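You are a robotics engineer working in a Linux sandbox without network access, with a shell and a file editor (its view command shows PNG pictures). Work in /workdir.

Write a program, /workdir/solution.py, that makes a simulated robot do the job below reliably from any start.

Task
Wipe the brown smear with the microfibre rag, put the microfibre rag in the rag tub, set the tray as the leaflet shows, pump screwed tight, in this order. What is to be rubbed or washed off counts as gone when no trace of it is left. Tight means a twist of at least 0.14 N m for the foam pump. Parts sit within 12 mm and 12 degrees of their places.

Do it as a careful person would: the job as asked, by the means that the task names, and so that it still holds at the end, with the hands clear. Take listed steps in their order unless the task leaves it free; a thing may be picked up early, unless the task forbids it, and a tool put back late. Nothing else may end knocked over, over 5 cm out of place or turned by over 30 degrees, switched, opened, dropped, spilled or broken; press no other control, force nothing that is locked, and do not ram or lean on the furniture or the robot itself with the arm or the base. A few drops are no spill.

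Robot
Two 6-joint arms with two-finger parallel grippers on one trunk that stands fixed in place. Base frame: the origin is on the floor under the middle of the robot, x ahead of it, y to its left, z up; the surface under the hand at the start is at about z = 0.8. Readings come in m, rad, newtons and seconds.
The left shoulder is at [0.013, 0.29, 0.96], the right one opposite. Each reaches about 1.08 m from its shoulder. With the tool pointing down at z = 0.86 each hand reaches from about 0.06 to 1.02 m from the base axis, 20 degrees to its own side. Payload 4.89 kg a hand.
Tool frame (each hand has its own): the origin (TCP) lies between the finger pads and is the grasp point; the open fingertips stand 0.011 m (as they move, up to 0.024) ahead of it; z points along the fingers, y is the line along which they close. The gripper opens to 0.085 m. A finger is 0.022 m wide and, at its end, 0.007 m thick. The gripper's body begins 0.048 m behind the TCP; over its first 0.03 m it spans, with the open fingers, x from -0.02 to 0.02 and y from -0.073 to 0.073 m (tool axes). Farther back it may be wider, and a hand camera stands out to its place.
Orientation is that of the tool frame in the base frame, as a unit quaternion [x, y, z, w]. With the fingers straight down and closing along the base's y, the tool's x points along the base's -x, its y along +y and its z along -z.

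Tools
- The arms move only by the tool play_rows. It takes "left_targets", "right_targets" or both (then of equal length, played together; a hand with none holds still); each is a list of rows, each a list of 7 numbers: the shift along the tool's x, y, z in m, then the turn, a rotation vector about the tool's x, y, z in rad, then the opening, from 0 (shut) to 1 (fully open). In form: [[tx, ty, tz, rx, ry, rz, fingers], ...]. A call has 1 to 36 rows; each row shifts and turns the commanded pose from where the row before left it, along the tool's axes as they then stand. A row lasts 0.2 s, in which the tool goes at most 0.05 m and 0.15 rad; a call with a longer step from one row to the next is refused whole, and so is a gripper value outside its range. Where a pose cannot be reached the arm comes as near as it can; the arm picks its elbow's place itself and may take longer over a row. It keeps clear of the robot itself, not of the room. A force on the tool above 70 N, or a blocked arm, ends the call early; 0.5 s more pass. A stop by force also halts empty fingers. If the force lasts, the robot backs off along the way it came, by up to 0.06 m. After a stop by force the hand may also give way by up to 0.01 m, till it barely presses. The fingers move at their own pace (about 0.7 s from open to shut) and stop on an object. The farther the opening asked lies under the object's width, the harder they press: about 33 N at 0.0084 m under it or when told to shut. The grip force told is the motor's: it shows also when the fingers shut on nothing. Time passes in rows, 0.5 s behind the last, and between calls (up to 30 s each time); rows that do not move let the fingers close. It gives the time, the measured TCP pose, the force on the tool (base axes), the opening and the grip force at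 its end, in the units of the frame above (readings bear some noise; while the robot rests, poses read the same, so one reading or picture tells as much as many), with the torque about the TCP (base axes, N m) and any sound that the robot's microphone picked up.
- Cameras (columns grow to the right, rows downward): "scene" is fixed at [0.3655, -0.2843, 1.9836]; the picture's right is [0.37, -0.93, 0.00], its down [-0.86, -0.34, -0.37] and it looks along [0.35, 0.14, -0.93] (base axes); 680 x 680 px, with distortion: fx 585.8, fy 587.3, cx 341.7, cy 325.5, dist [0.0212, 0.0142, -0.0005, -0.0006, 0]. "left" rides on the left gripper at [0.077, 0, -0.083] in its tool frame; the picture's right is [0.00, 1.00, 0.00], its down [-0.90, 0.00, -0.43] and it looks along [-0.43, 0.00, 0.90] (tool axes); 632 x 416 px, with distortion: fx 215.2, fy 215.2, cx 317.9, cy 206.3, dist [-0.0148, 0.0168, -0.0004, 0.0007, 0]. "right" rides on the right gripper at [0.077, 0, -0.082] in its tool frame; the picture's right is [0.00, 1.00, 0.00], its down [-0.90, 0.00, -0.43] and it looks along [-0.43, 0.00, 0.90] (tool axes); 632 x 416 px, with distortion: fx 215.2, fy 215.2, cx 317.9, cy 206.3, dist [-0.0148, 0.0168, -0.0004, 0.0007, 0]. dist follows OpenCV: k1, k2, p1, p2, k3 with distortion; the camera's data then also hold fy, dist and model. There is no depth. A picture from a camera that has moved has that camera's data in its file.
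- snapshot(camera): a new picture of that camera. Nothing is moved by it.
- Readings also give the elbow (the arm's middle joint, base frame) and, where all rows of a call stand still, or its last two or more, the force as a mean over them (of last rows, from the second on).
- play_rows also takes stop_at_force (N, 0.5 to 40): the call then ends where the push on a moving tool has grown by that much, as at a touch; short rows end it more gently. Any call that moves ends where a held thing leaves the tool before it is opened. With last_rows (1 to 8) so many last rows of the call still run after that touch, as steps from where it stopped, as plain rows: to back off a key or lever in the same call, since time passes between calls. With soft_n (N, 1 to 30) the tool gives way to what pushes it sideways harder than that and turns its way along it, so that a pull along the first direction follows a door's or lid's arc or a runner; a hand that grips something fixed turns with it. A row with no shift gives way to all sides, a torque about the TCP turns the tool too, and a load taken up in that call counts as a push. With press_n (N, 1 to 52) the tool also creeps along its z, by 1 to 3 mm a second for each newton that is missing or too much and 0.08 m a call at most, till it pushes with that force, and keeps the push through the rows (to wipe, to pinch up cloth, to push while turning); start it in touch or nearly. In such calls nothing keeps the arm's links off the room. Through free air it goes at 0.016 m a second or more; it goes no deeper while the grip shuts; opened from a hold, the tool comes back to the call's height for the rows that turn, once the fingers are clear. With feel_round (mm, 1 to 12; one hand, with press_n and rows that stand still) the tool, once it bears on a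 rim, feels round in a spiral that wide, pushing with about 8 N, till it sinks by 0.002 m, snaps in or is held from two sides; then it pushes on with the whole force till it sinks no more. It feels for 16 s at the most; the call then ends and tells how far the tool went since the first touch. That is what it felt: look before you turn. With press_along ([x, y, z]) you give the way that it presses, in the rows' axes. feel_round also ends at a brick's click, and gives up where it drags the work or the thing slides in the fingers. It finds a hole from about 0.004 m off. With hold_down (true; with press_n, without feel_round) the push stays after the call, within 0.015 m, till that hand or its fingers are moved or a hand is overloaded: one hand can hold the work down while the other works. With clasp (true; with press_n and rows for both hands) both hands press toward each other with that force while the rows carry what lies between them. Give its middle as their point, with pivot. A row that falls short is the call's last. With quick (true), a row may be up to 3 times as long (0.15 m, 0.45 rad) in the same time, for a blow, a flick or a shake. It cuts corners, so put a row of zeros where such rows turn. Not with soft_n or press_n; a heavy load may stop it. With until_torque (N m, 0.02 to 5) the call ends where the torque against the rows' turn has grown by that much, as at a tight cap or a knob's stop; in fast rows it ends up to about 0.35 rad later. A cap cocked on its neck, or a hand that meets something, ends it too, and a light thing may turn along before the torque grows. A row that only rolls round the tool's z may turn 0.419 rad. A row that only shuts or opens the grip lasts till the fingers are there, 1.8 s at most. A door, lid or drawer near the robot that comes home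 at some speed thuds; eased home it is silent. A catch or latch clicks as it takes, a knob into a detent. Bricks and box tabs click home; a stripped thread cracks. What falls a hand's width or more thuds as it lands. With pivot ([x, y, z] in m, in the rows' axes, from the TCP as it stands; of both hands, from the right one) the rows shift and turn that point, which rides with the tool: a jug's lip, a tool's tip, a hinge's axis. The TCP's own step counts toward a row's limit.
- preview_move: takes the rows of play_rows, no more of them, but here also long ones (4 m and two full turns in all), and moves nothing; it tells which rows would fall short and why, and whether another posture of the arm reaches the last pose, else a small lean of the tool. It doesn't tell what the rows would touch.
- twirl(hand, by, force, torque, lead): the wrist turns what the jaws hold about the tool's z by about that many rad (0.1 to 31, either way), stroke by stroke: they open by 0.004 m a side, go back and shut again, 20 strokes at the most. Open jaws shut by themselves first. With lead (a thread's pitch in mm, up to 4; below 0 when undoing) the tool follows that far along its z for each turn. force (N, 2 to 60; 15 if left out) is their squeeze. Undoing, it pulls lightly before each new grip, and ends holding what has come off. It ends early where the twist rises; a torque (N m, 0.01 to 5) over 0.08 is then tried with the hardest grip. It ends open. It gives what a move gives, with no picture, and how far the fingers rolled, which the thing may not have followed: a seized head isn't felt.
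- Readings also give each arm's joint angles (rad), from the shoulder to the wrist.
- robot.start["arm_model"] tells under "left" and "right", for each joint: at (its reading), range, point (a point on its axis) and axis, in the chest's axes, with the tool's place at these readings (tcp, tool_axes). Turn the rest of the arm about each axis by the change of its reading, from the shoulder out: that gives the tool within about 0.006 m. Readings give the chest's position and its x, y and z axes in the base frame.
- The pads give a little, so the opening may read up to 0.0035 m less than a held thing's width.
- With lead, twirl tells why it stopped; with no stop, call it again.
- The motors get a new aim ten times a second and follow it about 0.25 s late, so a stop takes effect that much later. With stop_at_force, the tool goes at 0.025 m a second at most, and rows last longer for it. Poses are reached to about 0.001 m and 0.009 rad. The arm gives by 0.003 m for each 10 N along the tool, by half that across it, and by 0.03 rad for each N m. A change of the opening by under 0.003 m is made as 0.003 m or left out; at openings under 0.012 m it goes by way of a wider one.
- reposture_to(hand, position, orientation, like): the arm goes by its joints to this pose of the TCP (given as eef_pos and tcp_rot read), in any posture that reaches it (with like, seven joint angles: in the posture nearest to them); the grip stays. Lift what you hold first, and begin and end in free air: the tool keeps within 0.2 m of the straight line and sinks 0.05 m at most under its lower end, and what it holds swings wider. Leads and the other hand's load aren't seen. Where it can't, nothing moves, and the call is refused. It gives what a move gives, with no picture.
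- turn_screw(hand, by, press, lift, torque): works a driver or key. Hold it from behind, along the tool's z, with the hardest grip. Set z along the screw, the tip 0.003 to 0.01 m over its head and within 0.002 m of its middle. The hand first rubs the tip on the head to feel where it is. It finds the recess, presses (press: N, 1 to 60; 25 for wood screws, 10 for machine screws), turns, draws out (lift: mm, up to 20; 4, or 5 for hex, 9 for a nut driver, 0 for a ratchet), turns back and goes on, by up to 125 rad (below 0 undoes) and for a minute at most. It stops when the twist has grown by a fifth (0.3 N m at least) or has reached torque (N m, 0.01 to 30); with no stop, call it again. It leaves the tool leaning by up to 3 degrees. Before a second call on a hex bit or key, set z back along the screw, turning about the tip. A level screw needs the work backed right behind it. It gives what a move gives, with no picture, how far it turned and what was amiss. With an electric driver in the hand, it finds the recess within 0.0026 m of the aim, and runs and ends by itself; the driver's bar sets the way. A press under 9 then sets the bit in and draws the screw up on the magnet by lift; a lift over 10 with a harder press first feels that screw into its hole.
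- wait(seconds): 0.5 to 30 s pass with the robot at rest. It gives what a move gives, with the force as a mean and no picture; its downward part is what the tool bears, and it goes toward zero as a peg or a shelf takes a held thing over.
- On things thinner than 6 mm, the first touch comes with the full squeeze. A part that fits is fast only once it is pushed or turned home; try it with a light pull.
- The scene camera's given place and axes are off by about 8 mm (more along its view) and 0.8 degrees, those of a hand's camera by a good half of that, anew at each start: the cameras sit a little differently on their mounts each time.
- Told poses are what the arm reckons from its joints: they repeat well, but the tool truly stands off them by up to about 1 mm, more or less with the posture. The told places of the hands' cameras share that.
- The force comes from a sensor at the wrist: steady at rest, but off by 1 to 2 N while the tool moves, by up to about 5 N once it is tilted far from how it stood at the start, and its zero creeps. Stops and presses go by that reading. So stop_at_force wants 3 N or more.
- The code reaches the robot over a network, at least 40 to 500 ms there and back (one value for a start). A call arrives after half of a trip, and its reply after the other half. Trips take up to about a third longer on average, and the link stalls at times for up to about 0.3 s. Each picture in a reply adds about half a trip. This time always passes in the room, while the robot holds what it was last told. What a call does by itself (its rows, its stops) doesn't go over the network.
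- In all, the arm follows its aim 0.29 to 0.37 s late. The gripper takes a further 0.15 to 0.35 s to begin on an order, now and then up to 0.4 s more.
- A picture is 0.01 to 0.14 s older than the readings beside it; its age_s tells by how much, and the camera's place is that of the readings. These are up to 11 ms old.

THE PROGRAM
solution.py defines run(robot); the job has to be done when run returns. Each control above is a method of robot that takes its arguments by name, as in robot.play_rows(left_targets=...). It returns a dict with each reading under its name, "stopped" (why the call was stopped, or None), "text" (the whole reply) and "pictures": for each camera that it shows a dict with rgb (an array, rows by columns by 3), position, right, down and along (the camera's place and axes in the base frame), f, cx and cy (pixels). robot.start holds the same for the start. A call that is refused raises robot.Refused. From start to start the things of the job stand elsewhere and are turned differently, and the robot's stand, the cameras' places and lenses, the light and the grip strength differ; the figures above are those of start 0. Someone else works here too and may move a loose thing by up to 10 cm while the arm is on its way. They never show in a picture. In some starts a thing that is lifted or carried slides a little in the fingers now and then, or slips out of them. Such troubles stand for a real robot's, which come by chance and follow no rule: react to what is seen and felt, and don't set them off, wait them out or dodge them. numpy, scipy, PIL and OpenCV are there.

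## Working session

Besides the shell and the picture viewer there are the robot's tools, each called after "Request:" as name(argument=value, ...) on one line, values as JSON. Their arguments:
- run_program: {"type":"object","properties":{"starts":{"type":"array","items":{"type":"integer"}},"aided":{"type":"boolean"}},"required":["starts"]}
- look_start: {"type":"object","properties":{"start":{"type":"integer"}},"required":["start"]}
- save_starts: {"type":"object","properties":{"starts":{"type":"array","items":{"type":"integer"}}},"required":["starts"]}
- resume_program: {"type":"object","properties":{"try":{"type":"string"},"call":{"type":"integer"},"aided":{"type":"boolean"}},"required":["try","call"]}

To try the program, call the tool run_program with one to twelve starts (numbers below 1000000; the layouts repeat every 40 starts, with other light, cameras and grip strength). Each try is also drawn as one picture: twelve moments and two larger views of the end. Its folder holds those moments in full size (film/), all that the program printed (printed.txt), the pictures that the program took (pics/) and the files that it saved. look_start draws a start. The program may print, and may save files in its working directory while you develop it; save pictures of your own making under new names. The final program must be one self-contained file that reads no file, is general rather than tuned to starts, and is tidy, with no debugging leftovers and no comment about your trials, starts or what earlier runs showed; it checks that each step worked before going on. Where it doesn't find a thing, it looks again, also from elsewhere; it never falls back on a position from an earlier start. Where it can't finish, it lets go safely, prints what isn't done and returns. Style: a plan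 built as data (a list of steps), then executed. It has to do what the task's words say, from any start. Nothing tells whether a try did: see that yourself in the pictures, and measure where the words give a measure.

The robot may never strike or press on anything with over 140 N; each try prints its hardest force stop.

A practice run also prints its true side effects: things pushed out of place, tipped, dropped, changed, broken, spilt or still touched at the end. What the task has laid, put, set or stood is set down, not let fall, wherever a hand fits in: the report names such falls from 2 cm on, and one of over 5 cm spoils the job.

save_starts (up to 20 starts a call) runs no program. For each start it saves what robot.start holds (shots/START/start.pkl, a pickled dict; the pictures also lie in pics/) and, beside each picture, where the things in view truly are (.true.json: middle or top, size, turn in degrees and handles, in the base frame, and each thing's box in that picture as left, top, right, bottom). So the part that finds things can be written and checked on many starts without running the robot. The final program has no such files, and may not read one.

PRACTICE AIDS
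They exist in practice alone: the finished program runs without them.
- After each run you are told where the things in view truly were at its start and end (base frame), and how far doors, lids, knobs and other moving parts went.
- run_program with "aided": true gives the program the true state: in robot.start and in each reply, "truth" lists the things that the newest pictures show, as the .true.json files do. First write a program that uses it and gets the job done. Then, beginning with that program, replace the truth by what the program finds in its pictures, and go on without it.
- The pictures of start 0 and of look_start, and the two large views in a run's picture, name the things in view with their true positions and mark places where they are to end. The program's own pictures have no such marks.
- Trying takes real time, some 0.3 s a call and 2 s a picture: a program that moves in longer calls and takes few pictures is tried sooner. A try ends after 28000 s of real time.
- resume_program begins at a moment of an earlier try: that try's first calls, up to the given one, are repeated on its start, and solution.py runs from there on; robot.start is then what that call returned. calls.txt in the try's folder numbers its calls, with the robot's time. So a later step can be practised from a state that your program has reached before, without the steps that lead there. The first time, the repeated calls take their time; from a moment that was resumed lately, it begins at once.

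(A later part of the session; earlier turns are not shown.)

```bash
cd /workdir && ls -la . src && wc -l src/*.py && cat src/a_geometry.py src/b_models.py
```

```text
.:
total 13216
drwxr-xr-x 10 agent agent     4096 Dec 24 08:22 .
drwxr-xr-x 22 root  root      4096 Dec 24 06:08 ..
drwxr-xr-x  2 agent agent     4096 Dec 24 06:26 __pycache__
-rw-r--r--  1 agent agent     3046 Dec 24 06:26 base.py
-rw-r--r--  1 agent agent     4086 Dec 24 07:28 cal.pkl
-rw-r--r--  1 agent agent     4093 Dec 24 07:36 cal2.pkl
-rw-r--r--  1 agent agent 13392518 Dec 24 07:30 col.pkl
-rw-r--r--  1 agent agent      367 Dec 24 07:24 crop.py
-rw-r--r--  1 agent agent     2727 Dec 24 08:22 dev.py
-rw-r--r--  1 agent agent     2211 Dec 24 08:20 dev2.py
-rw-r--r--  1 agent agent     1162 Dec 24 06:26 kin.py
-rw-r--r--  1 agent agent      383 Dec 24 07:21 mont.py
drwxr-xr-x  2 agent agent     4096 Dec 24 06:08 pics
drwxr-xr-x 24 agent agent     4096 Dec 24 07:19 runs
-rw-r--r--  1 agent agent     6352 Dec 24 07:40 shape.py
drwxr-xr-x 42 agent agent     4096 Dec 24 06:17 shots
-rw-r--r--  1 agent agent      518 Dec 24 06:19 show.py
-rw-r--r--  1 agent agent     3865 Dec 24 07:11 solution.py
drwxr-xr-x  2 agent agent     4096 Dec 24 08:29 src
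drwxr-xr-x  2 agent agent     4096 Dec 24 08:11 src_old
drwxr-xr-x  3 agent agent     4096 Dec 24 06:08 start0
-rw-r--r--  1 agent agent     3346 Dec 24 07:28 t1.py
-rw-r--r--  1 agent agent     2564 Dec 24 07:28 t2.py
-rw-r--r--  1 agent agent     3263 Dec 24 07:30 t3.py
-rw-r--r--  1 agent agent     1543 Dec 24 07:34 t4.py
-rw-r--r--  1 agent agent     1911 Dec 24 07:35 t5.py
-rw-r--r--  1 agent agent     1986 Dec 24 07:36 t6.py
-rw-r--r--  1 agent agent     2622 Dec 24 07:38 t7.py
-rw-r--r--  1 agent agent      848 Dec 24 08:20 t8.py
-rw-r--r--  1 agent agent     1080 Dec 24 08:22 t9.py
-rw-r--r--  1 agent agent      386 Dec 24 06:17 truth.py
-rw-r--r--  1 agent agent     1925 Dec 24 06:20 util.py
drwxr-xr-x  2 agent agent     4096 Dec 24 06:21 v

src:
total 84
drwxr-xr-x  2 agent agent  4096 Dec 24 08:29 .
drwxr-xr-x 10 agent agent  4096 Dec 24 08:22 ..
-rw-r--r--  1 agent agent  2886 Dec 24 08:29 a_geometry.py
-rw-r--r--  1 agent agent 11283 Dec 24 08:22 b_models.py
-rw-r--r--  1 agent agent  7975 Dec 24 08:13 c_views.py
-rw-r--r--  1 agent agent 13820 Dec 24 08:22 d_fitting.py
-rw-r--r--  1 agent agent  7135 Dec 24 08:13 e_arms.py
-rw-r--r--  1 agent agent 11114 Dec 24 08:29 f_scene.py
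-rw-r--r--  1 agent agent 12867 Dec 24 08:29 g_planning.py
   91 src/a_geometry.py
  193 src/b_models.py
  148 src/c_views.py
  259 src/d_fitting.py
  137 src/e_arms.py
  214 src/f_scene.py
  210 src/g_planning.py
 1252 total
"""Wipe the smear, put the rag in its tub and set the guest tray as the leaflet shows.

Every thing is known by a model made of convex parts. The hand cameras find the models by
colour and fix them by their outlines; grasps and paths are sampled and checked against the
same models. Poses are 4x4 matrices in the base frame, often in batches.
"""
from collections import namedtuple

import cv2
import numpy as np
from scipy.spatial import ConvexHull
from scipy.spatial.distance import cdist
from scipy.spatial.transform import Rotation

HANDS = ("left", "right")
COUNTER = 0.8
UP = np.array([0.0, 0.0, 1.0])
RANDOM = np.random.default_rng(1)


# ------------------------------------------------------------------ geometry

def pose(at=(0.0, 0.0, 0.0), turn=(0.0, 0.0, 0.0)):
    """Poses from positions and rotation vectors."""
    at, turn = np.broadcast_arrays(np.asarray(at, float), np.asarray(turn, float))
    out = np.zeros(at.shape[:-1] + (4, 4))
    matrices = Rotation.from_rotvec(turn.reshape(-1, 3).copy()).as_matrix()
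    out[..., :3, :3] = matrices.reshape(at.shape + (3,))
    out[..., :3, 3] = at
    out[..., 3, 3] = 1.0
    return out


def shift(x=0.0, y=0.0, z=0.0):
    return pose(np.stack(np.broadcast_arrays(x, y, z), -1))


def spin(axis, angle):
    """Poses that turn by `angle` about the axis "x", "y" or "z"."""
    return pose(turn=np.multiply.outer(angle, np.eye(3)["xyz".index(axis)]))


def inverse(poses):
    return np.linalg.inv(poses)


def apply(poses, points):
    return points @ np.swapaxes(poses[..., :3, :3], -1, -2) + poses[..., None, :3, 3]


def norm(vectors):
    return np.sqrt(np.sum(np.square(vectors), axis=-1))


def turn_of(poses):
    return Rotation.from_matrix(poses[..., :3, :3]).as_rotvec()


def heading(vector):
    return np.arctan2(vector[..., 1], vector[..., 0])


def wrap(angle, period=2 * np.pi):
    return (angle + period / 2) % period - period / 2


def lean(poses):
    """The angle between the poses' z and the vertical."""
    return np.arccos(np.clip(poses[..., 2, 2], -1.0, 1.0))


def nudged(start, steps, about):
    """`start` shifted by steps[:3] and turned by steps[3:] about one of its own points."""
    steps = np.asarray(steps, float)
    centre = start[..., :3, :3] @ about + start[..., :3, 3]
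    return pose(centre + steps[..., :3], steps[..., 3:]) @ pose(-centre) @ start


def between(start, end, shares):
    """Poses on the straight way from one pose to another."""
    shares = np.asarray(shares, float)[:, None]
    return nudged(start, shares * np.r_[end[:3, 3] - start[:3, 3], turn_of(end @ inverse(start))],
                  np.zeros(3))


def directions(count):
    """Unit vectors spread evenly over the sphere."""
    k = np.arange(count) + 0.5
    z = 1 - 2 * k / count
    flat = np.sqrt(1 - z * z)
    return np.stack([flat * np.cos(2.399963 * k), flat * np.sin(2.399963 * k), z], -1)


# ------------------------------------------------------------------ models

class Part:
    """A convex solid: a rectangle of half sides `core`, grown by the radii of a profile (z, r).

    The role is "solid", "bulk" (solid, but without a clear outline), "patch" (printed on a
    face) or "line" (a thin printed outline). A solid with a `wall` is hollow along its z.
    """

    def __init__(self, paints, profile, core=(0.0, 0.0), at=None, role="solid", wall=0.0):
        self.paints, self.role, self.wall = tuple(paints.split()), role, wall
        self.flat = role in ("patch", "line")
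        at = np.eye(4) if at is None else at
        heights, radii = np.array(profile, float).T
        self.core, self.radius = np.array(core, float), radii.max()
        self.middle = at @ shift(z=(heights.min() + heights.max()) / 2)
        self.half_height = np.ptp(heights) / 2
        count = 4 * int(1 + 45 * np.sqrt(self.radius))
        angle = (np.arange(count) + 0.5) * 2 * np.pi / count
        ring = np.stack([np.cos(angle), np.sin(angle)], -1) / (1 - (np.pi / count) ** 2 / 3)
        self.corners = apply(at, np.vstack(
            [np.c_[np.sign(ring) * self.core + r * ring, np.full(count, z)] for z, r in profile]))
        self.hull = ConvexHull(self.corners)
        self.planes = np.unique(self.hull.equations.round(6), axis=0)

    def holds(self, points):
        return np.max(points @ self.planes[:, :3].T + self.planes[:, 3], axis=1) < 2e-5

    def distance(self, points):
        """How far the points lie outside the part, taken at its greatest radius throughout."""
        local = np.abs((points - self.middle[:3, 3]) @ self.middle[:3, :3])
        x, y = (local[:, :2] - self.core).T
        side = np.hypot(x.clip(0), y.clip(0)) + np.maximum(x, y).clip(max=0) - self.radius
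        if self.wall:
            side = np.maximum(side, -side - self.wall)
        end = local[:, 2] - self.half_height
        return np.hypot(side.clip(0), end.clip(0)) + np.maximum(side, end).clip(max=0)

    def screens(self, eye, points, depth):
        """Whether the sight lines to the points, drawn out `depth` times, pass through the part."""
        height = self.planes[:, :3] @ eye + self.planes[:, 3] - 3e-4
        rate = (points - eye) @ self.planes[:, :3].T
        cut = -height / np.where(np.abs(rate) < 1e-9, 1e-9, rate)
        return np.where(rate < 0, cut, 0.0).max(1) < np.where(rate >= 0, cut, np.inf).min(1).clip(max=depth)

    def samples(self, count):
        """Points spread over the surface, and their normals."""
        triangles, normals = self.corners[self.hull.simplices], self.hull.equations[:, :3]
        order = np.argsort(normals[:, 2].round(1) * 100 + heading(normals))
        areas = np.cumsum(norm(np.cross(triangles[:, 1] - triangles[:, 0], triangles[:, 2] - triangles[:, 0]))[order])
        chosen = order[np.searchsorted(areas, (np.arange(count) + 0.5) / count * areas[-1])]
        return np.einsum("nk,nkj->nj", RANDOM.dirichlet(np.ones(3), count), triangles[chosen]), normals[chosen]


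def box(paints, low, high, at=None, role="solid"):
    low, high = np.array(low), np.array(high)
    at = (np.eye(4) if at is None else at) @ shift(*(low + high)[:2] / 2)
    return Part(paints, [(low[2], 4e-4), (high[2], 4e-4)], (high - low)[:2] / 2 - 4e-4, at, role)


def patch(paints, z, radius, x=0.0, y=0.0, core=(0.0, 0.0), role="patch"):
    return Part(paints, [(z - 1e-4, radius), (z + 1e-4, radius)], core, shift(x, y), role)


class Model:
    """A kind of thing, with its origin under its middle and its z up.

    `key` is the paint that gives it away, `symmetry` the number of turns about z in which it
    looks the same (0 for a round thing), and `rests` the ways it can lie other than upright.
    Its front is its -x side; a `label` (radius, lower edge, upper edge) is wrapped round that.
    """

    def __init__(self, key, parts, symmetry=0, rests=(), label=None, count=220):
        self.key, self.parts, self.symmetry, self.label = key, parts, symmetry, label
        self.solids = [part for part in parts if not part.flat]
        self.corners = np.vstack([part.corners for part in self.solids])
        self.corners = self.corners[ConvexHull(self.corners).vertices]
        self.centre = (self.corners.min(0) + self.corners.max(0)) / 2
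        self.reach = norm(self.corners - self.centre).max()
        self.height = self.corners[:, 2].max()
        self.rests = np.array([self.grounded(rest, 0.0) for rest in (np.eye(4), *rests)])
        painted = [part for part in parts if part.role != "line"]
        self.coats = sorted({part.paints for part in painted})
        shares = np.array([part.hull.area for part in painted]) ** 0.6
        samples = []
        for k, part in enumerate(painted):
            points, normals = part.samples(int(count * shares[k] / shares.sum()) + 2)
            keep = normals @ part.middle[:3, 2] > (0.5 if part.flat else -2)
            for other in painted[k + 1:] if part.flat else painted:
                keep &= ~other.holds(points) | (other is part)
            if label and "label" not in part.paints:
                keep &= (points[:, 2] < label[1]) | (points[:, 2] > label[2])
            samples.append((points[keep], normals[keep], np.full(keep.sum(), self.coats.index(part.paints))))
        self.points, self.normals, self.coat_of = (np.concatenate(column) for column in zip(*samples))
        self.halo_normals = directions(160)
        heights = self.halo_normals @ self.corners.T
        extremes = self.corners[heights.argmax(1)]
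        blend = np.exp((heights - heights.max(1, keepdims=True)) / (0.25 * self.reach))
        rims = blend @ self.corners / blend.sum(1, keepdims=True)
        self.halo = rims + (heights.max(1) + 0.006 - np.sum(rims * self.halo_normals, 1))[:, None] * self.halo_normals
        self.shell = np.vstack([np.unique(extremes[::2], axis=0), self.points[::len(self.points) // 40 + 1]])

    def lowest(self, poses):
        return (poses[..., 2, :3] @ self.corners.T).min(-1) + poses[..., 2, 3]

    def grounded(self, poses, level):
        """The poses raised or lowered till the thing touches the height `level`."""
        return shift(z=level - self.lowest(poses)) @ poses

    def middle(self, poses):
        return poses[..., :3, :3] @ self.centre + poses[..., :3, 3]

    def alike(self, where):
        """The poses in which the thing would look as it does in this one."""
        return where @ spin("z", np.linspace(0, 2 * np.pi, self.symmetry or 24, endpoint=False))

    def error(self, where, goal):
        """The distance and the angle by which a pose misses a goal, leaving symmetry aside."""
        turns = turn_of(inverse(self.alike(goal)) @ where)
        angle = norm(turns).min() if self.symmetry else lean(inverse(goal) @ where)
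        return norm(self.middle(where) - self.middle(goal)), angle


LYING = spin("y", np.pi / 2)
HOLE_PITCH, HOLE_FLOOR, TRAY_FLOOR, DISH_FLOOR = 0.04, 0.005, 0.004, 0.004
LABEL_SPAN, NOZZLE_SPAN, NOZZLE_HEIGHT = np.radians(112), np.radians(9), 0.158
BOTTLE_MARK, GLASS_MARK, BLOCK_MARK = (.0848, 0.0), (.0176, .089), (-.0794, 0.0)


def miniature(paint):
    return Model(paint, [Part(paint, [(0, .0125), (.002, .0134), (.06, .0134), (.065, .0105)]),
                         Part("white card", [(.066, .01), (.082, .01)])],
                 symmetry=1, rests=[LYING], label=(.0135, .025, .057), count=200)


MODELS = {
    "tray": Model("brown", [
        Part("brown", [(0, .145), (.022, .1536)], wall=.015),
        Part("brown", [(0, .14), (TRAY_FLOOR, .14)], role="bulk"),
        patch("gold", TRAY_FLOOR, .0302, *BOTTLE_MARK, role="line"),
        patch("gold", TRAY_FLOOR, .0302, *GLASS_MARK, role="line"),
        patch("gold", TRAY_FLOOR, .0302, GLASS_MARK[0], -GLASS_MARK[1], role="line"),
        patch("gold", TRAY_FLOOR, .004, core=(.0268, .0385), role="line"),
        patch("gold", TRAY_FLOOR, .004, *BLOCK_MARK, core=(.0202, .0612), role="line")], symmetry=1, count=400),
    "tub": Model("blue", [
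        Part("blue", [(0, .008), (.044, .015)], (.099, .059), wall=.007),
        Part("blue", [(0, .008), (.004, .008)], (.099, .059), role="bulk")], symmetry=2, count=400),
    "leaflet": Model("white", [
        box("white", (0, -.211, 0), (.003, .211, .309), spin("y", 0.515)),
        box("white card steel counter", (.006, -.211, 0), (.19, .211, .002), role="bulk"),
        box("white card steel counter", (0, -.211, 0), (.002, .211, .268), shift(.188) @ spin("y", -0.13), "bulk")],
        symmetry=1, count=900),
    "stand": Model("steel", [box("steel white card murk", low, high) for low, high in (
        ((-.0245, -.0275, .099), (.0245, .0275, .102)), ((-.0245, -.0275, 0), (.0245, -.0245, .102)),
        ((-.0245, .0245, 0), (.0245, .0275, .102)), ((-.0295, -.0295, 0), (.0295, .0295, .003)))], symmetry=2),
    "bottle": Model("green", [
        Part("green label", [(0, .0247), (.003, .027), (.087, .027)]),
        Part("green", [(.087, .027), (.0964, .0246), (.1056, .015)]),
        Part("green", [(.1056, .0141), (.1245, .0141)], wall=.003)],
        symmetry=1, rests=[LYING], label=(.027, .016, .078)),
    "pump": Model("mint", [
        Part("tube glass", [(0, .0022), (.07, .0022)]),
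        Part("white card", [(.069, .004), (.078, .009), (.093, .009)]),
        Part("white card", [(.093, .0183), (.1145, .0183), (.119, .012)]),
        Part("white card", [(.119, .0063), (.137, .0063)]),
        Part("mint", [(.137, .0103), (.151, .0115)]),
        Part("mint", [(.151, .0115), (.157, .0157), (.162, .0145), (.165, .009)]),
        Part("mint", [(-.0345, .004), (-.01, .005)], at=shift(z=NOZZLE_HEIGHT) @ LYING)],
        symmetry=1, rests=[spin("y", np.radians(-78)), spin("x", np.radians(93)), spin("x", np.radians(-93))]),
    "dish": Model("teal", [
        Part("teal", [(0, .006), (.014, .009), (.016, .008)], (.0185, .03), wall=.004),
        Part("teal", [(0, .005), (DISH_FLOOR, .005)], (.0185, .03), role="bulk")], symmetry=2, count=300),
    "soap": Model("yellow", [
        Part("yellow", [(0, .0015), (.0013, .0045), (.0045, .0058), (.017, .0058), (.0205, .0045), (.0218, .0015)],
             (.013, .024))], symmetry=2, rests=[LYING], count=140),
    "glass": Model("glass", [Part("glass murk", [(0, .0223), (.085, .0258)], wall=.003)], rests=[spin("y", 1.53)]),
    "cover": Model("leaf", [
        Part("card white", [(0, .029), (.016, .029)], role="bulk"),
        patch("card white", .016, .029), patch("leaf", .0162, .0079),
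        patch("leaf", .0162, .0177, role="line")]),
    "block": Model("wood", [box("wood", (-.021, -.0625, 0), (.021, .0625, .024))]
                   + [patch("hole wood brown black", .024, .0142, y=k * HOLE_PITCH) for k in (-1, 0, 1)],
                   symmetry=2, rests=[LYING], count=300),
    "orange": miniature("orange"), "blue": miniature("blue"), "pink": miniature("pink"),
}
OPEN_PADS = Model("black", [
    Part("black steel murk", profile, core, shift(z=z) @ spin("x", side * np.pi / 2), role)
    for side in (-1, 1) for profile, core, z, role in (
        ([(.0426, .005), (.0496, .005)], (.006, .015), -.0094, "solid"),
        ([(.047, .001), (.06, .001)], (.012, .02), -.012, "bulk"),
        ([(.04, .001), (.06, .001)], (.014, .01), -.033, "bulk"))], count=8)
```

```bash
cd /workdir && cat src/c_views.py src/d_fitting.py
```

```text
# ------------------------------------------------------------------ pictures

# Colours are (log red/green, log blue/green, log brightness), taken against the counter's.
# Each paint: its colour in the light and in the shade, its scatter in hue and in brightness,
# and how common it is.
PAINTS = {
    "counter": ((0, 0, .06), (.02, -.035, -.35), .012, .11, 6),
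    "smear": ((.035, -.05, -.3), (.10, -.17, -.85), .018, .11, 1),
    "glass": ((-.045, .02, -.22), (-.11, .02, -.55), .022, .13, 1),
    "murk": ((-.1, .07, -.65), (.0, .03, -1.1), .035, .13, .5),
    "rag": ((-.1, -.05, -.35), (-.1, -.065, -1.0), .018, .11, 1),
    "purple": ((.03, .27, -.4), (.08, .25, -1.2), .04, .2, .5),
    "brown": ((.11, -.06, -.8), (.19, -.27, -1.55), .04, .14, 3),
    "white": ((-.015, .125, .4), (0, .07, -.35), .02, .13, 1),
    "card": ((-.02, .085, .34), (-.01, .03, -.08), .015, .11, .7),
    "steel": ((-.01, .065, -.28), (0, .04, -1.0), .03, .11, 1),
    "black": ((0, .04, -1.45), (0, 0, -2.9), .07, .15, 2),
    "yellow": ((.035, -.17, .2), (.07, -.27, -.55), .028, .18, 1),
    "label": ((-.03, -.13, .1), (.0, -.3, -.7), .028, .18, .5),
    "green": ((-.33, -.16, -.35), (-.55, -.4, -1.5), .07, .3, 1),
    "leaf": ((-.08, -.16, -.15), (-.16, -.4, -.65), .035, .2, 1),
    "mint": ((-.26, .03, .35), (-.37, -.05, -.5), .045, .18, 1),
    "tube": ((-.06, .05, .25), (-.08, .0, -.15), .018, .12, .3),
    "teal": ((-.2, .14, -.6), (-.56, .08, -1.4), .06, .3, 1),
    "blue": ((-.22, .33, -.35), (-.64, .55, -.9), .06, .4, 1),
    "pink": ((.25, .12, -.2), (.62, .35, -.55), .06, .38, 1),
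    "orange": ((.3, -.36, -.2), (.45, -.75, -.75), .055, .28, 1),
    "wood": ((.225, -.17, -.35), (.30, -.4, -1.15), .04, .16, 1),
    "hole": ((.28, -.25, -1.4), (.5, -.65, -2.6), .09, .2, 1),
}
SHOWS_COUNTER = ("counter", "smear", "glass")
GROUND = ("counter", "smear", "brown")
BALL = directions(150)


def blurred(image, sigma):
    return cv2.GaussianBlur(image, (0, 0), sigma)


def sampled(image, pixels):
    """The image's values at a grid of pixel positions; zero outside it."""
    return cv2.remap(image, pixels.astype(np.float32), None, cv2.INTER_LINEAR)


class Camera:
    """What is learnt of a hand camera: how it sits on the tool, and how it sees the counter."""

    def __init__(self, picture, tool):
        told = pose(picture["position"], Rotation.from_matrix(
            np.array([picture["right"], picture["down"], picture["along"]], float).T).as_rotvec())
        self.told_mount = self.mount = inverse(tool) @ told
        self.focal = np.array([picture["f"], picture.get("fy", picture["f"])])
        self.centre = np.array([picture["cx"], picture["cy"]])
        self.shape = picture["rgb"].shape[:2]
        lens = np.array([[self.focal[0], 0, self.centre[0]], [0, self.focal[1], self.centre[1]], [0, 0, 1]])
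        self.maps = u, v = cv2.initUndistortRectifyMap(
            lens, np.array(picture.get("dist", [0.0] * 5), float), None, lens, self.shape[::-1], cv2.CV_32FC1)
        self.blind = (u < 1) | (v < 1) | (u > self.shape[1] - 2) | (v > self.shape[0] - 2)
        self.pixels = np.stack(np.meshgrid(np.arange(self.shape[1]), np.arange(self.shape[0])), -1)
        self.counter_colour = None


class View:
    """One picture, freed of distortion and colour cast, with the chance of each paint at each pixel."""

    def __init__(self, camera, picture, tool, robot):
        self.camera, self.tool, self.robot = camera, tool, robot
        rgb = cv2.remap(picture["rgb"].astype(np.float32), *camera.maps, cv2.INTER_CUBIC,
                        borderMode=cv2.BORDER_REPLICATE).clip(0, 255)
        x, y, _ = np.moveaxis(self.on_level(camera.pixels, COUNTER), -1, 0)
        worktop = (x > 0.3) & (x < 1.15) & (y > -0.8) & (y < 0.5)
        if camera.counter_colour is None:
            colours = rgb[worktop & (x > 0.45) & (rgb.sum(-1) > 0.5 * np.percentile(rgb.sum(-1), 90))]
            camera.counter_colour = np.median(colours, axis=0)
        self.colour = rgb / camera.counter_colour
        red, green, blue = np.moveaxis(np.log(blurred(self.colour, 0.8) + 0.02), -1, 0)
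        self.tone = np.stack([red - green, blue - green, (red + green + blue) / 3], -1)
        self.ground = self.counter_tone(worktop)
        self.chances = self.classify(worktop)
        self.mask_robot()

    def mask_robot(self):
        """Count the pixels that the robot's balls (x, y, z, radius) cover as unseen."""
        mask = self.camera.blind.astype(np.uint8)
        for *centre, radius in self.robot:
            if (centre - self.eye) @ self.pose[:3, 2] > radius:
                pixels = self.project(centre + radius * BALL).clip(-4000, 4000).round().astype(np.int32)
                cv2.fillConvexPoly(mask, cv2.convexHull(pixels), 1)
        self.unseen = mask > 0

    def counter_tone(self, worktop):
        """The colour that the bare counter would have at each pixel, with its light and glare."""
        tone, worktop = self.tone[::4, ::4], worktop[::4, ::4]
        a, b, light = np.moveaxis(tone, -1, 0)
        bare = (worktop & (np.abs(a + 0.15 * b) < 0.025) & (light > -0.5)
                & (np.abs(b - 0.1 * light - 0.2 * np.maximum(light - 0.1, 0)) < 0.035))
        bare &= cv2.morphologyEx(np.ascontiguousarray(light), cv2.MORPH_GRADIENT, np.ones((3, 3))) < 0.2
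        count, patches = cv2.connectedComponents(bare.astype(np.uint8), connectivity=4)
        yellowish = np.bincount(patches.ravel(), (b < 0.035).ravel(), count) / np.bincount(patches.ravel()).clip(1)
        bare &= yellowish[patches] > 0.2
        for slack in (0.12, 0.07, 0.07):
            weight = bare.astype(np.float32)[..., None]
            near, far = ((blurred(tone * weight, sigma), blurred(weight, sigma)[..., None]) for sigma in (4, 16))
            ground = (near[0] + 0.1 * far[0]) / (near[1] + 0.1 * far[1] + 1e-5)
            bare &= light > ground[..., 2] - slack
        return cv2.resize(ground, self.camera.shape[::-1], interpolation=cv2.INTER_LINEAR)

    def classify(self, worktop):
        plain = worktop & (np.abs(self.tone - self.ground).max(-1) < 0.08)
        rough = self.tone[..., 1] - blurred(self.tone[..., 1], 3.0)
        grain = 1.6 * np.median(np.abs(rough[plain])) if plain.any() else 0.01
        noise = (grain * np.exp(-self.tone[..., 2])) ** 2
        planes = {True: cv2.split(self.tone - self.ground), False: cv2.split(self.tone)}
        likely = {}
        for name, (lit, shaded, scatter, light_scatter, share) in PAINTS.items():
            scale = np.array([1.25, 1.0, scatter / light_scatter])
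            way = (np.array(shaded) - lit) * scale
            off = [(plane - start) * float(s) for plane, start, s in zip(planes[name in SHOWS_COUNTER], lit, scale)]
            along = sum(o * float(w) for o, w in zip(off, way / (way @ way))).clip(0, 1)
            variance = noise + scatter ** 2
            miss = 1 + sum((o - along * float(w)) ** 2 for o, w in zip(off, way)) / (8 * variance)
            miss *= miss
            likely[name] = share / (variance * miss * miss * miss)
        total = sum(likely.values()) + 1.5
        return {name: (value / total * 255).astype(np.uint8) for name, value in likely.items()}

    def chance(self, paints):
        return sum(self.chances[name].astype(np.float32) for name in paints) / 255

    @property
    def pose(self):
        return self.tool @ self.camera.mount

    @property
    def eye(self):
        return self.pose[:3, 3]

    def project(self, points):
        local = (points - self.eye) @ self.pose[:3, :3]
        return local[..., :2] / np.maximum(local[..., 2:], 1e-3) * self.camera.focal + self.camera.centre

    def on_level(self, pixels, level):
        """Where the pixels' rays meet the height `level`."""
        axes = self.pose[:3, :3].T
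        rays = (pixels - self.camera.centre) / self.camera.focal @ axes[:2] + axes[2]
        return self.eye + rays * ((level - self.eye[2]) / np.minimum(rays[..., 2], -1e-3))[..., None]


# ------------------------------------------------------------------ finding models in pictures

def silhouette(view, part, where):
    """The part's corners that lie on its outline in the picture, in their order, and their pixels."""
    pixels = view.project(apply(where, part.corners)).clip(-4000, 4000)
    order = cv2.convexHull(pixels.astype(np.float32), returnPoints=False)[:, 0]
    return part.corners[order], pixels[order]


def covered(view, placed, grow=1):
    """The pixels that the given (part, pose) pairs take up."""
    mask = np.zeros(view.camera.shape, np.uint8)
    for part, where in placed:
        cv2.fillConvexPoly(mask, silhouette(view, part, where)[1].round().astype(np.int32), 1)
    return cv2.dilate(mask, np.ones((2 * grow + 1,) * 2, np.uint8)) > 0


class Evidence:
    """How far each pixel of a view speaks for each of a model's coats, and against the bare ground.

    Pixels that are `masked` tell nothing, but water the rest down by the share `doubt`.
    """

    def __init__(self, view, model, masked=False, doubt=0.0):
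        self.view, self.model = view, model
        self.seen = ~(view.unseen | masked)
        heeded = self.seen + doubt * (masked & ~view.unseen)
        layers = []
        for coat in model.coats:
            own = view.chance(coat)
            ground = view.chance([paint for paint in GROUND if paint not in coat] or GROUND[:1])
            layers.append((own - ground - 0.25 * (1 - own - ground)) * self.seen)
        self.key = view.chance([model.key]) * self.seen
        self.layers = np.pad(np.stack(layers + [heeded, self.key, self.seen], dtype=np.float32), ((0, 0), (1, 1), (1, 1)))

    def look_up(self, poses, points, normals):
        """For points of the model: how squarely they face the camera, and their rows and columns."""
        camera = self.view.camera
        relative = inverse(self.view.pose) @ poses
        local = apply(relative, points)
        facing = -np.sum(normals @ np.swapaxes(relative[:, :3, :3], 1, 2) * local, -1) / norm(local)
        pixels = local[..., :2] / np.maximum(local[..., 2:], 1e-3) * camera.focal + camera.centre + 1.5
        return (facing, pixels[..., 1].clip(0, camera.shape[0] + 1).astype(int),
                pixels[..., 0].clip(0, camera.shape[1] + 1).astype(int))

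    def sums(self, poses):
        """Per pose and coat, with the halo last: the summed evidence, the seen weight, the whole weight."""
        model = self.model
        facing, rows, columns = self.look_up(poses, model.points, model.normals)
        weight, groups = facing.clip(0), np.eye(len(model.coats))[model.coat_of]
        body = [(weight * value) @ groups for value in (
            self.layers[model.coat_of, rows, columns], self.layers[-3, rows, columns], 1.0)]
        facing, rows, columns = self.look_up(poses, model.halo, model.halo_normals)
        weight = (1 - np.abs(facing) / 0.35).clip(0)
        halo = [(weight * value).sum(1) for value in (
            self.layers[-2, rows, columns], self.layers[-1, rows, columns], 1.0)]
        return np.stack([np.c_[b, h] for b, h in zip(body, halo)])


def scores(evidence, poses):
    """How well each pose agrees with the views (-1 to 1), and how many whole views of it there are."""
    sums = [entry.sums(poses) for entry in evidence]
    sight = sum(entry[1, :, :-1].sum(1) / entry[2, :, :-1].sum(1) for entry in sums)
    value, seen, whole = sum(sums)
    means = value / (seen + 0.25 * whole / len(evidence) + 1e-6) * 1.25 ** (1 / np.maximum(sight, 1))[:, None]
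    weights = np.sqrt(whole[:, :-1] + 1.0)
    return np.sum(means[:, :-1] * weights, 1) / weights.sum(1) - means[:, -1], sight


def proposals(evidence, rests, level, count=250):
    """Poses that put some key-coloured point of the model on a pixel of that colour."""
    model, view = evidence.model, evidence.view
    strength = blurred(evidence.key, 1.0)
    strength = (strength > 0.35) * strength / np.sqrt(cv2.blur(strength, (31, 31)) + 0.01)
    if not strength.any():
        return np.zeros((0, 4, 4))
    total = np.cumsum(strength.ravel(), dtype=float)
    pixels = view.camera.pixels.reshape(-1, 2)[np.searchsorted(total, RANDOM.random(count) * total[-1])]
    keyed = np.array([model.key in coat for coat in model.coats])[model.coat_of]
    poses = spin("z", RANDOM.uniform(-np.pi, np.pi, count)) @ rests[RANDOM.integers(len(rests), size=count)]
    points = apply(poses, RANDOM.choice(model.points[keyed], count)[:, None])[:, 0]
    return pose(view.on_level(pixels, level + points[:, 2]) - points) @ poses


def freedom(shifts, turns, axes=np.eye(3)):
    """The motions (columns: shift and turn) that are a given size along and about each of the axes."""
    return np.kron(np.eye(2), axes) * np.r_[np.ones(3) * shifts, np.ones(3) * turns]


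def climb(evidence, poses, motions, allowed=None, rounds=6):
    """The best pose that ever smaller random motions lead to from the given ones."""
    def rate(tried):
        return scores(evidence, tried)[0] - (0 if allowed is None else 2 * ~allowed(tried))

    values = rate(poses)
    for k in range(rounds):
        keep = np.argsort(-values)[:max(3, 24 >> k)]
        steps = 0.7 ** k * RANDOM.normal(size=(240 // len(keep), len(keep), 6)) @ motions.T
        steps[0] = 0
        tried = nudged(poses[keep], steps, evidence[0].model.centre)
        values = rate(tried.reshape(-1, 4, 4)).reshape(steps.shape[:2])
        poses, values = tried[values.argmax(0), np.arange(len(keep))], values.max(0)
    return poses[values.argmax()]


ROUND = np.linspace(0, 2 * np.pi, 180, endpoint=False)
SPOKES = np.c_[np.cos(ROUND), np.sin(ROUND), 0 * ROUND]


def label_votes(evidence, where):
    """For each angle round a labelled thing, how well a view agrees with its label being centred there."""
    radius, low, high = evidence.model.label
    points = radius * SPOKES + np.linspace(low + 0.004, high - 0.004, 9)[:, None, None] * UP
    facing, rows, columns = evidence.look_up(where[None], points.reshape(-1, 3), np.tile(SPOKES, (9, 1)))
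    key, seen = evidence.layers[-2:, rows, columns]
    votes = ((facing - 0.3).clip(0) * (seen - 2 * key)).reshape(9, -1).mean(0)
    return (np.abs(wrap(ROUND - ROUND[:, None])) < LABEL_SPAN) @ votes


def nozzle_votes(evidence, where):
    """For each angle round the pump, how well a view agrees with its nozzle pointing there."""
    points = np.linspace(0.02, 0.032, 5)[:, None, None] * SPOKES + NOZZLE_HEIGHT * UP
    _, rows, columns = evidence.look_up(where[None], points.reshape(-1, 3), np.tile(SPOKES, (5, 1)))
    key, seen = evidence.layers[-2:, rows, columns]
    body = np.pad(covered(evidence.view, [(part, where) for part in evidence.model.solids[:-1]], 2), 1)
    votes = (~body[rows, columns] * (key - 0.35 * seen)).reshape(5, -1).mean(0)
    return (np.abs(wrap(ROUND - ROUND[:, None])) < NOZZLE_SPAN) @ votes


def front_of(votes):
    """The angle that the votes speak for, and the doubt in it."""
    belief = np.exp((votes - votes.max()) / 0.25)
    mean = belief @ np.exp(1j * ROUND) / belief.sum()
    offsets = wrap(ROUND - np.angle(mean))
    return ROUND[np.argmax(belief * (2 - np.abs(offsets).clip(max=1)))], np.sqrt(belief @ offsets ** 2 / belief.sum())


def outline(view, model, where):
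    """Per part, points along its visible outline and their outward normals in the picture."""
    eye = apply(inverse(where), view.eye[None])[0]
    for part in model.parts:
        towards = eye - part.middle[:3, 3]
        if part.role == "bulk" or (part.flat and towards @ part.middle[:3, 2] < 0.25 * norm(towards)):
            continue
        corners, pixels = silhouette(view, part, where)
        if len(corners) < 3:
            continue
        sides = np.roll(pixels, -1, 0) - pixels
        ends = np.r_[0, np.cumsum(norm(sides))]
        along = np.linspace(0, ends[-1], int(np.clip(ends[-1] / 2.5, 6, 150)), endpoint=False)
        k = np.searchsorted(ends, along, side="right") - 1
        share = ((along - ends[k]) / norm(sides)[k])[:, None]
        points = corners[k] * (1 - share) + np.roll(corners, -1, 0)[k] * share
        keep = np.ones(len(points), bool)
        for other in model.solids:
            if other is not part and not part.flat:
                keep &= ~other.screens(eye, points, 10.0 if other.paints[0] == part.paints[0] else 1.0)
        if keep.any():
            yield part, points[keep], (sides[k] @ [[0, -1], [1, 0]] / norm(sides)[k, None])[keep]


def edge_gaps(view, model, where, reach, seen):
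    """Match a model's outline to the edges within `reach` pixels of it.

    Gives the outline's points, the pixels that each moves outward per metre along the base
    axes, the pixels by which it should, and the trust in that.
    """
    offsets = np.arange(-reach - 2, reach + 2.1, 0.5)
    found = [(np.zeros((0, 3)), np.zeros((0, 3)), np.zeros(0), np.zeros(0))]
    for part, points, normals in outline(view, model, where):
        points = apply(where, points)
        grid = view.project(points)[:, None] + offsets[:, None] * normals[:, None]

        def profile(image):
            return sum(sampled(image, grid + k * normals[:, None, ::-1] * [1, -1]) for k in (-1, 0, 1)) / 3

        colour = profile(view.colour)
        if part.role == "line":
            light = colour.mean(-1) * (1 if part.paints == ("gold",) else -1)
            sharpness = 2 * light[:, 4:-4] - light[:, :-8] - light[:, 8:]
            merit = (light[:, 4:-4] - np.maximum(light[:, :-8], light[:, 8:])) / 0.12
        else:
            sharpness = norm(colour[:, 6:-2] - colour[:, 2:-6])
            own = profile(view.chance(part.paints))
            merit = (own[:, :-8] - own[:, 8:]).clip(0) * np.sqrt(sharpness / 0.15)
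        rows = np.arange(len(points))[:, None]
        k = np.argmax(merit * (1 - 0.3 * np.abs(offsets[4:-4]) / reach), 1)[:, None]
        trust = merit[rows, k][:, 0].clip(0, 1) ** 2
        near = (k + np.arange(-2, 3)).clip(1, merit.shape[1] - 2)
        k = near[rows, sharpness[rows, near].argmax(1)[:, None]]
        before, peak, after = sharpness[rows, k + np.arange(-1, 2)].T
        gaps = offsets[4:-4][k[:, 0]] + (0.25 * (before - after) / np.minimum(before - 2 * peak + after, -1e-6)).clip(-0.3, 0.3)
        trust *= sampled(seen.view(np.uint8), grid[rows, k + [0, 4, 8]]).min(1)
        local = (points - view.eye) @ view.pose[:3, :3]
        across = normals * view.camera.focal / local[:, 2:]
        pulls = np.c_[across, -np.sum(across * local[:, :2], 1) / local[:, 2]] @ view.pose[:3, :3].T
        found.append((points, pulls, gaps, trust))
    return [np.concatenate(column) for column in zip(*found)]


def balance(points, pulls, gaps, trust, reach, about):
    """The normal equations for a shift and a turn about a point that would close the gaps."""
    rows = np.c_[pulls, np.cross(points - about, pulls)]
    weights = trust / (1 + (gaps / (0.3 * reach)) ** 2) ** 2 / 3.0
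    return rows.T @ (weights[:, None] * rows), rows.T @ (weights * gaps)


def fitted(evidence, start, motions, reaches=(5, 3, 2, 2)):
    """The pose within about `motions` of `start` whose outline lies on the pictures' edges."""
    where, moved, model = start, np.zeros(6), evidence[0].model
    for reach in reaches:
        edges = zip(*(edge_gaps(entry.view, model, where, reach, entry.seen) for entry in evidence))
        stiffness, force = balance(*map(np.concatenate, edges), reach, model.middle(where))
        step = np.linalg.solve(motions.T @ stiffness @ motions + np.eye(6), motions.T @ force - moved)
        moved += step
        where = nudged(where, motions @ step, model.centre)
    return where


def marks_aligned(views, tray):
    """The tray's pose turned to where its printed marks show best."""
    turned = tray @ spin("z", np.radians(np.arange(-30, 31, 3)) - heading(tray[:3, 0]))
    return max(turned, key=lambda where: sum(
        edge_gaps(view, MODELS["tray"], where, 2, ~view.unseen)[3].sum() for view in views))


def calibrate(views, tray):
    """Correct the cameras' mounts by their views of the tray and of their own open finger pads."""
    cameras = list(dict.fromkeys(view.camera for view in views))
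    slack = np.concatenate([[.02, .02, 1e-4, 1e-4, 1e-4, .2]] + [np.repeat([.006, .008], 3)] * len(cameras)
                           + [np.repeat([5e-4, 1.2e-3], 3)] * len(views))
    state = np.zeros(len(slack))
    tools, start = [view.tool for view in views], tray
    for reach in (14, 9, 6, 4, 3, 2, 2, 2):
        stiffness, force = np.diag(slack ** -2.0), -state / slack ** 2
        for k, view in enumerate(views):
            mount = 6 + 6 * cameras.index(view.camera) + np.arange(6)
            stray = 6 + 6 * len(cameras) + 6 * k + np.arange(6)
            for model, where, unseen in ((MODELS["tray"], tray, view.unseen), (OPEN_PADS, view.tool, view.camera.blind)):
                motion = np.zeros((6, len(slack)))
                motion[:, mount] = -np.kron(np.eye(2), view.pose[:3, :3])
                if where is tray:
                    motion[:, stray] = -np.eye(6)
                    motion[:, :6] = np.eye(6)
                    motion[:3, 5] = np.cross(UP, view.eye - tray[:3, 3])
                matrix, vector = balance(*edge_gaps(view, model, where, reach, ~unseen), reach, view.eye)
                stiffness += motion.T @ matrix @ motion
                force += motion.T @ vector
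        state += np.linalg.solve(stiffness, force)
        steps = state.reshape(-1, 6)
        tray = nudged(start, steps[0], np.zeros(3))
        for camera, step in zip(cameras, steps[1:]):
            camera.mount = camera.told_mount @ pose(step[:3], step[3:])
        for view, tool, step in zip(views, tools, steps[1 + len(cameras):]):
            view.tool = nudged(tool, step, view.camera.mount[:3, 3])
            view.mask_robot()
    return tray
```

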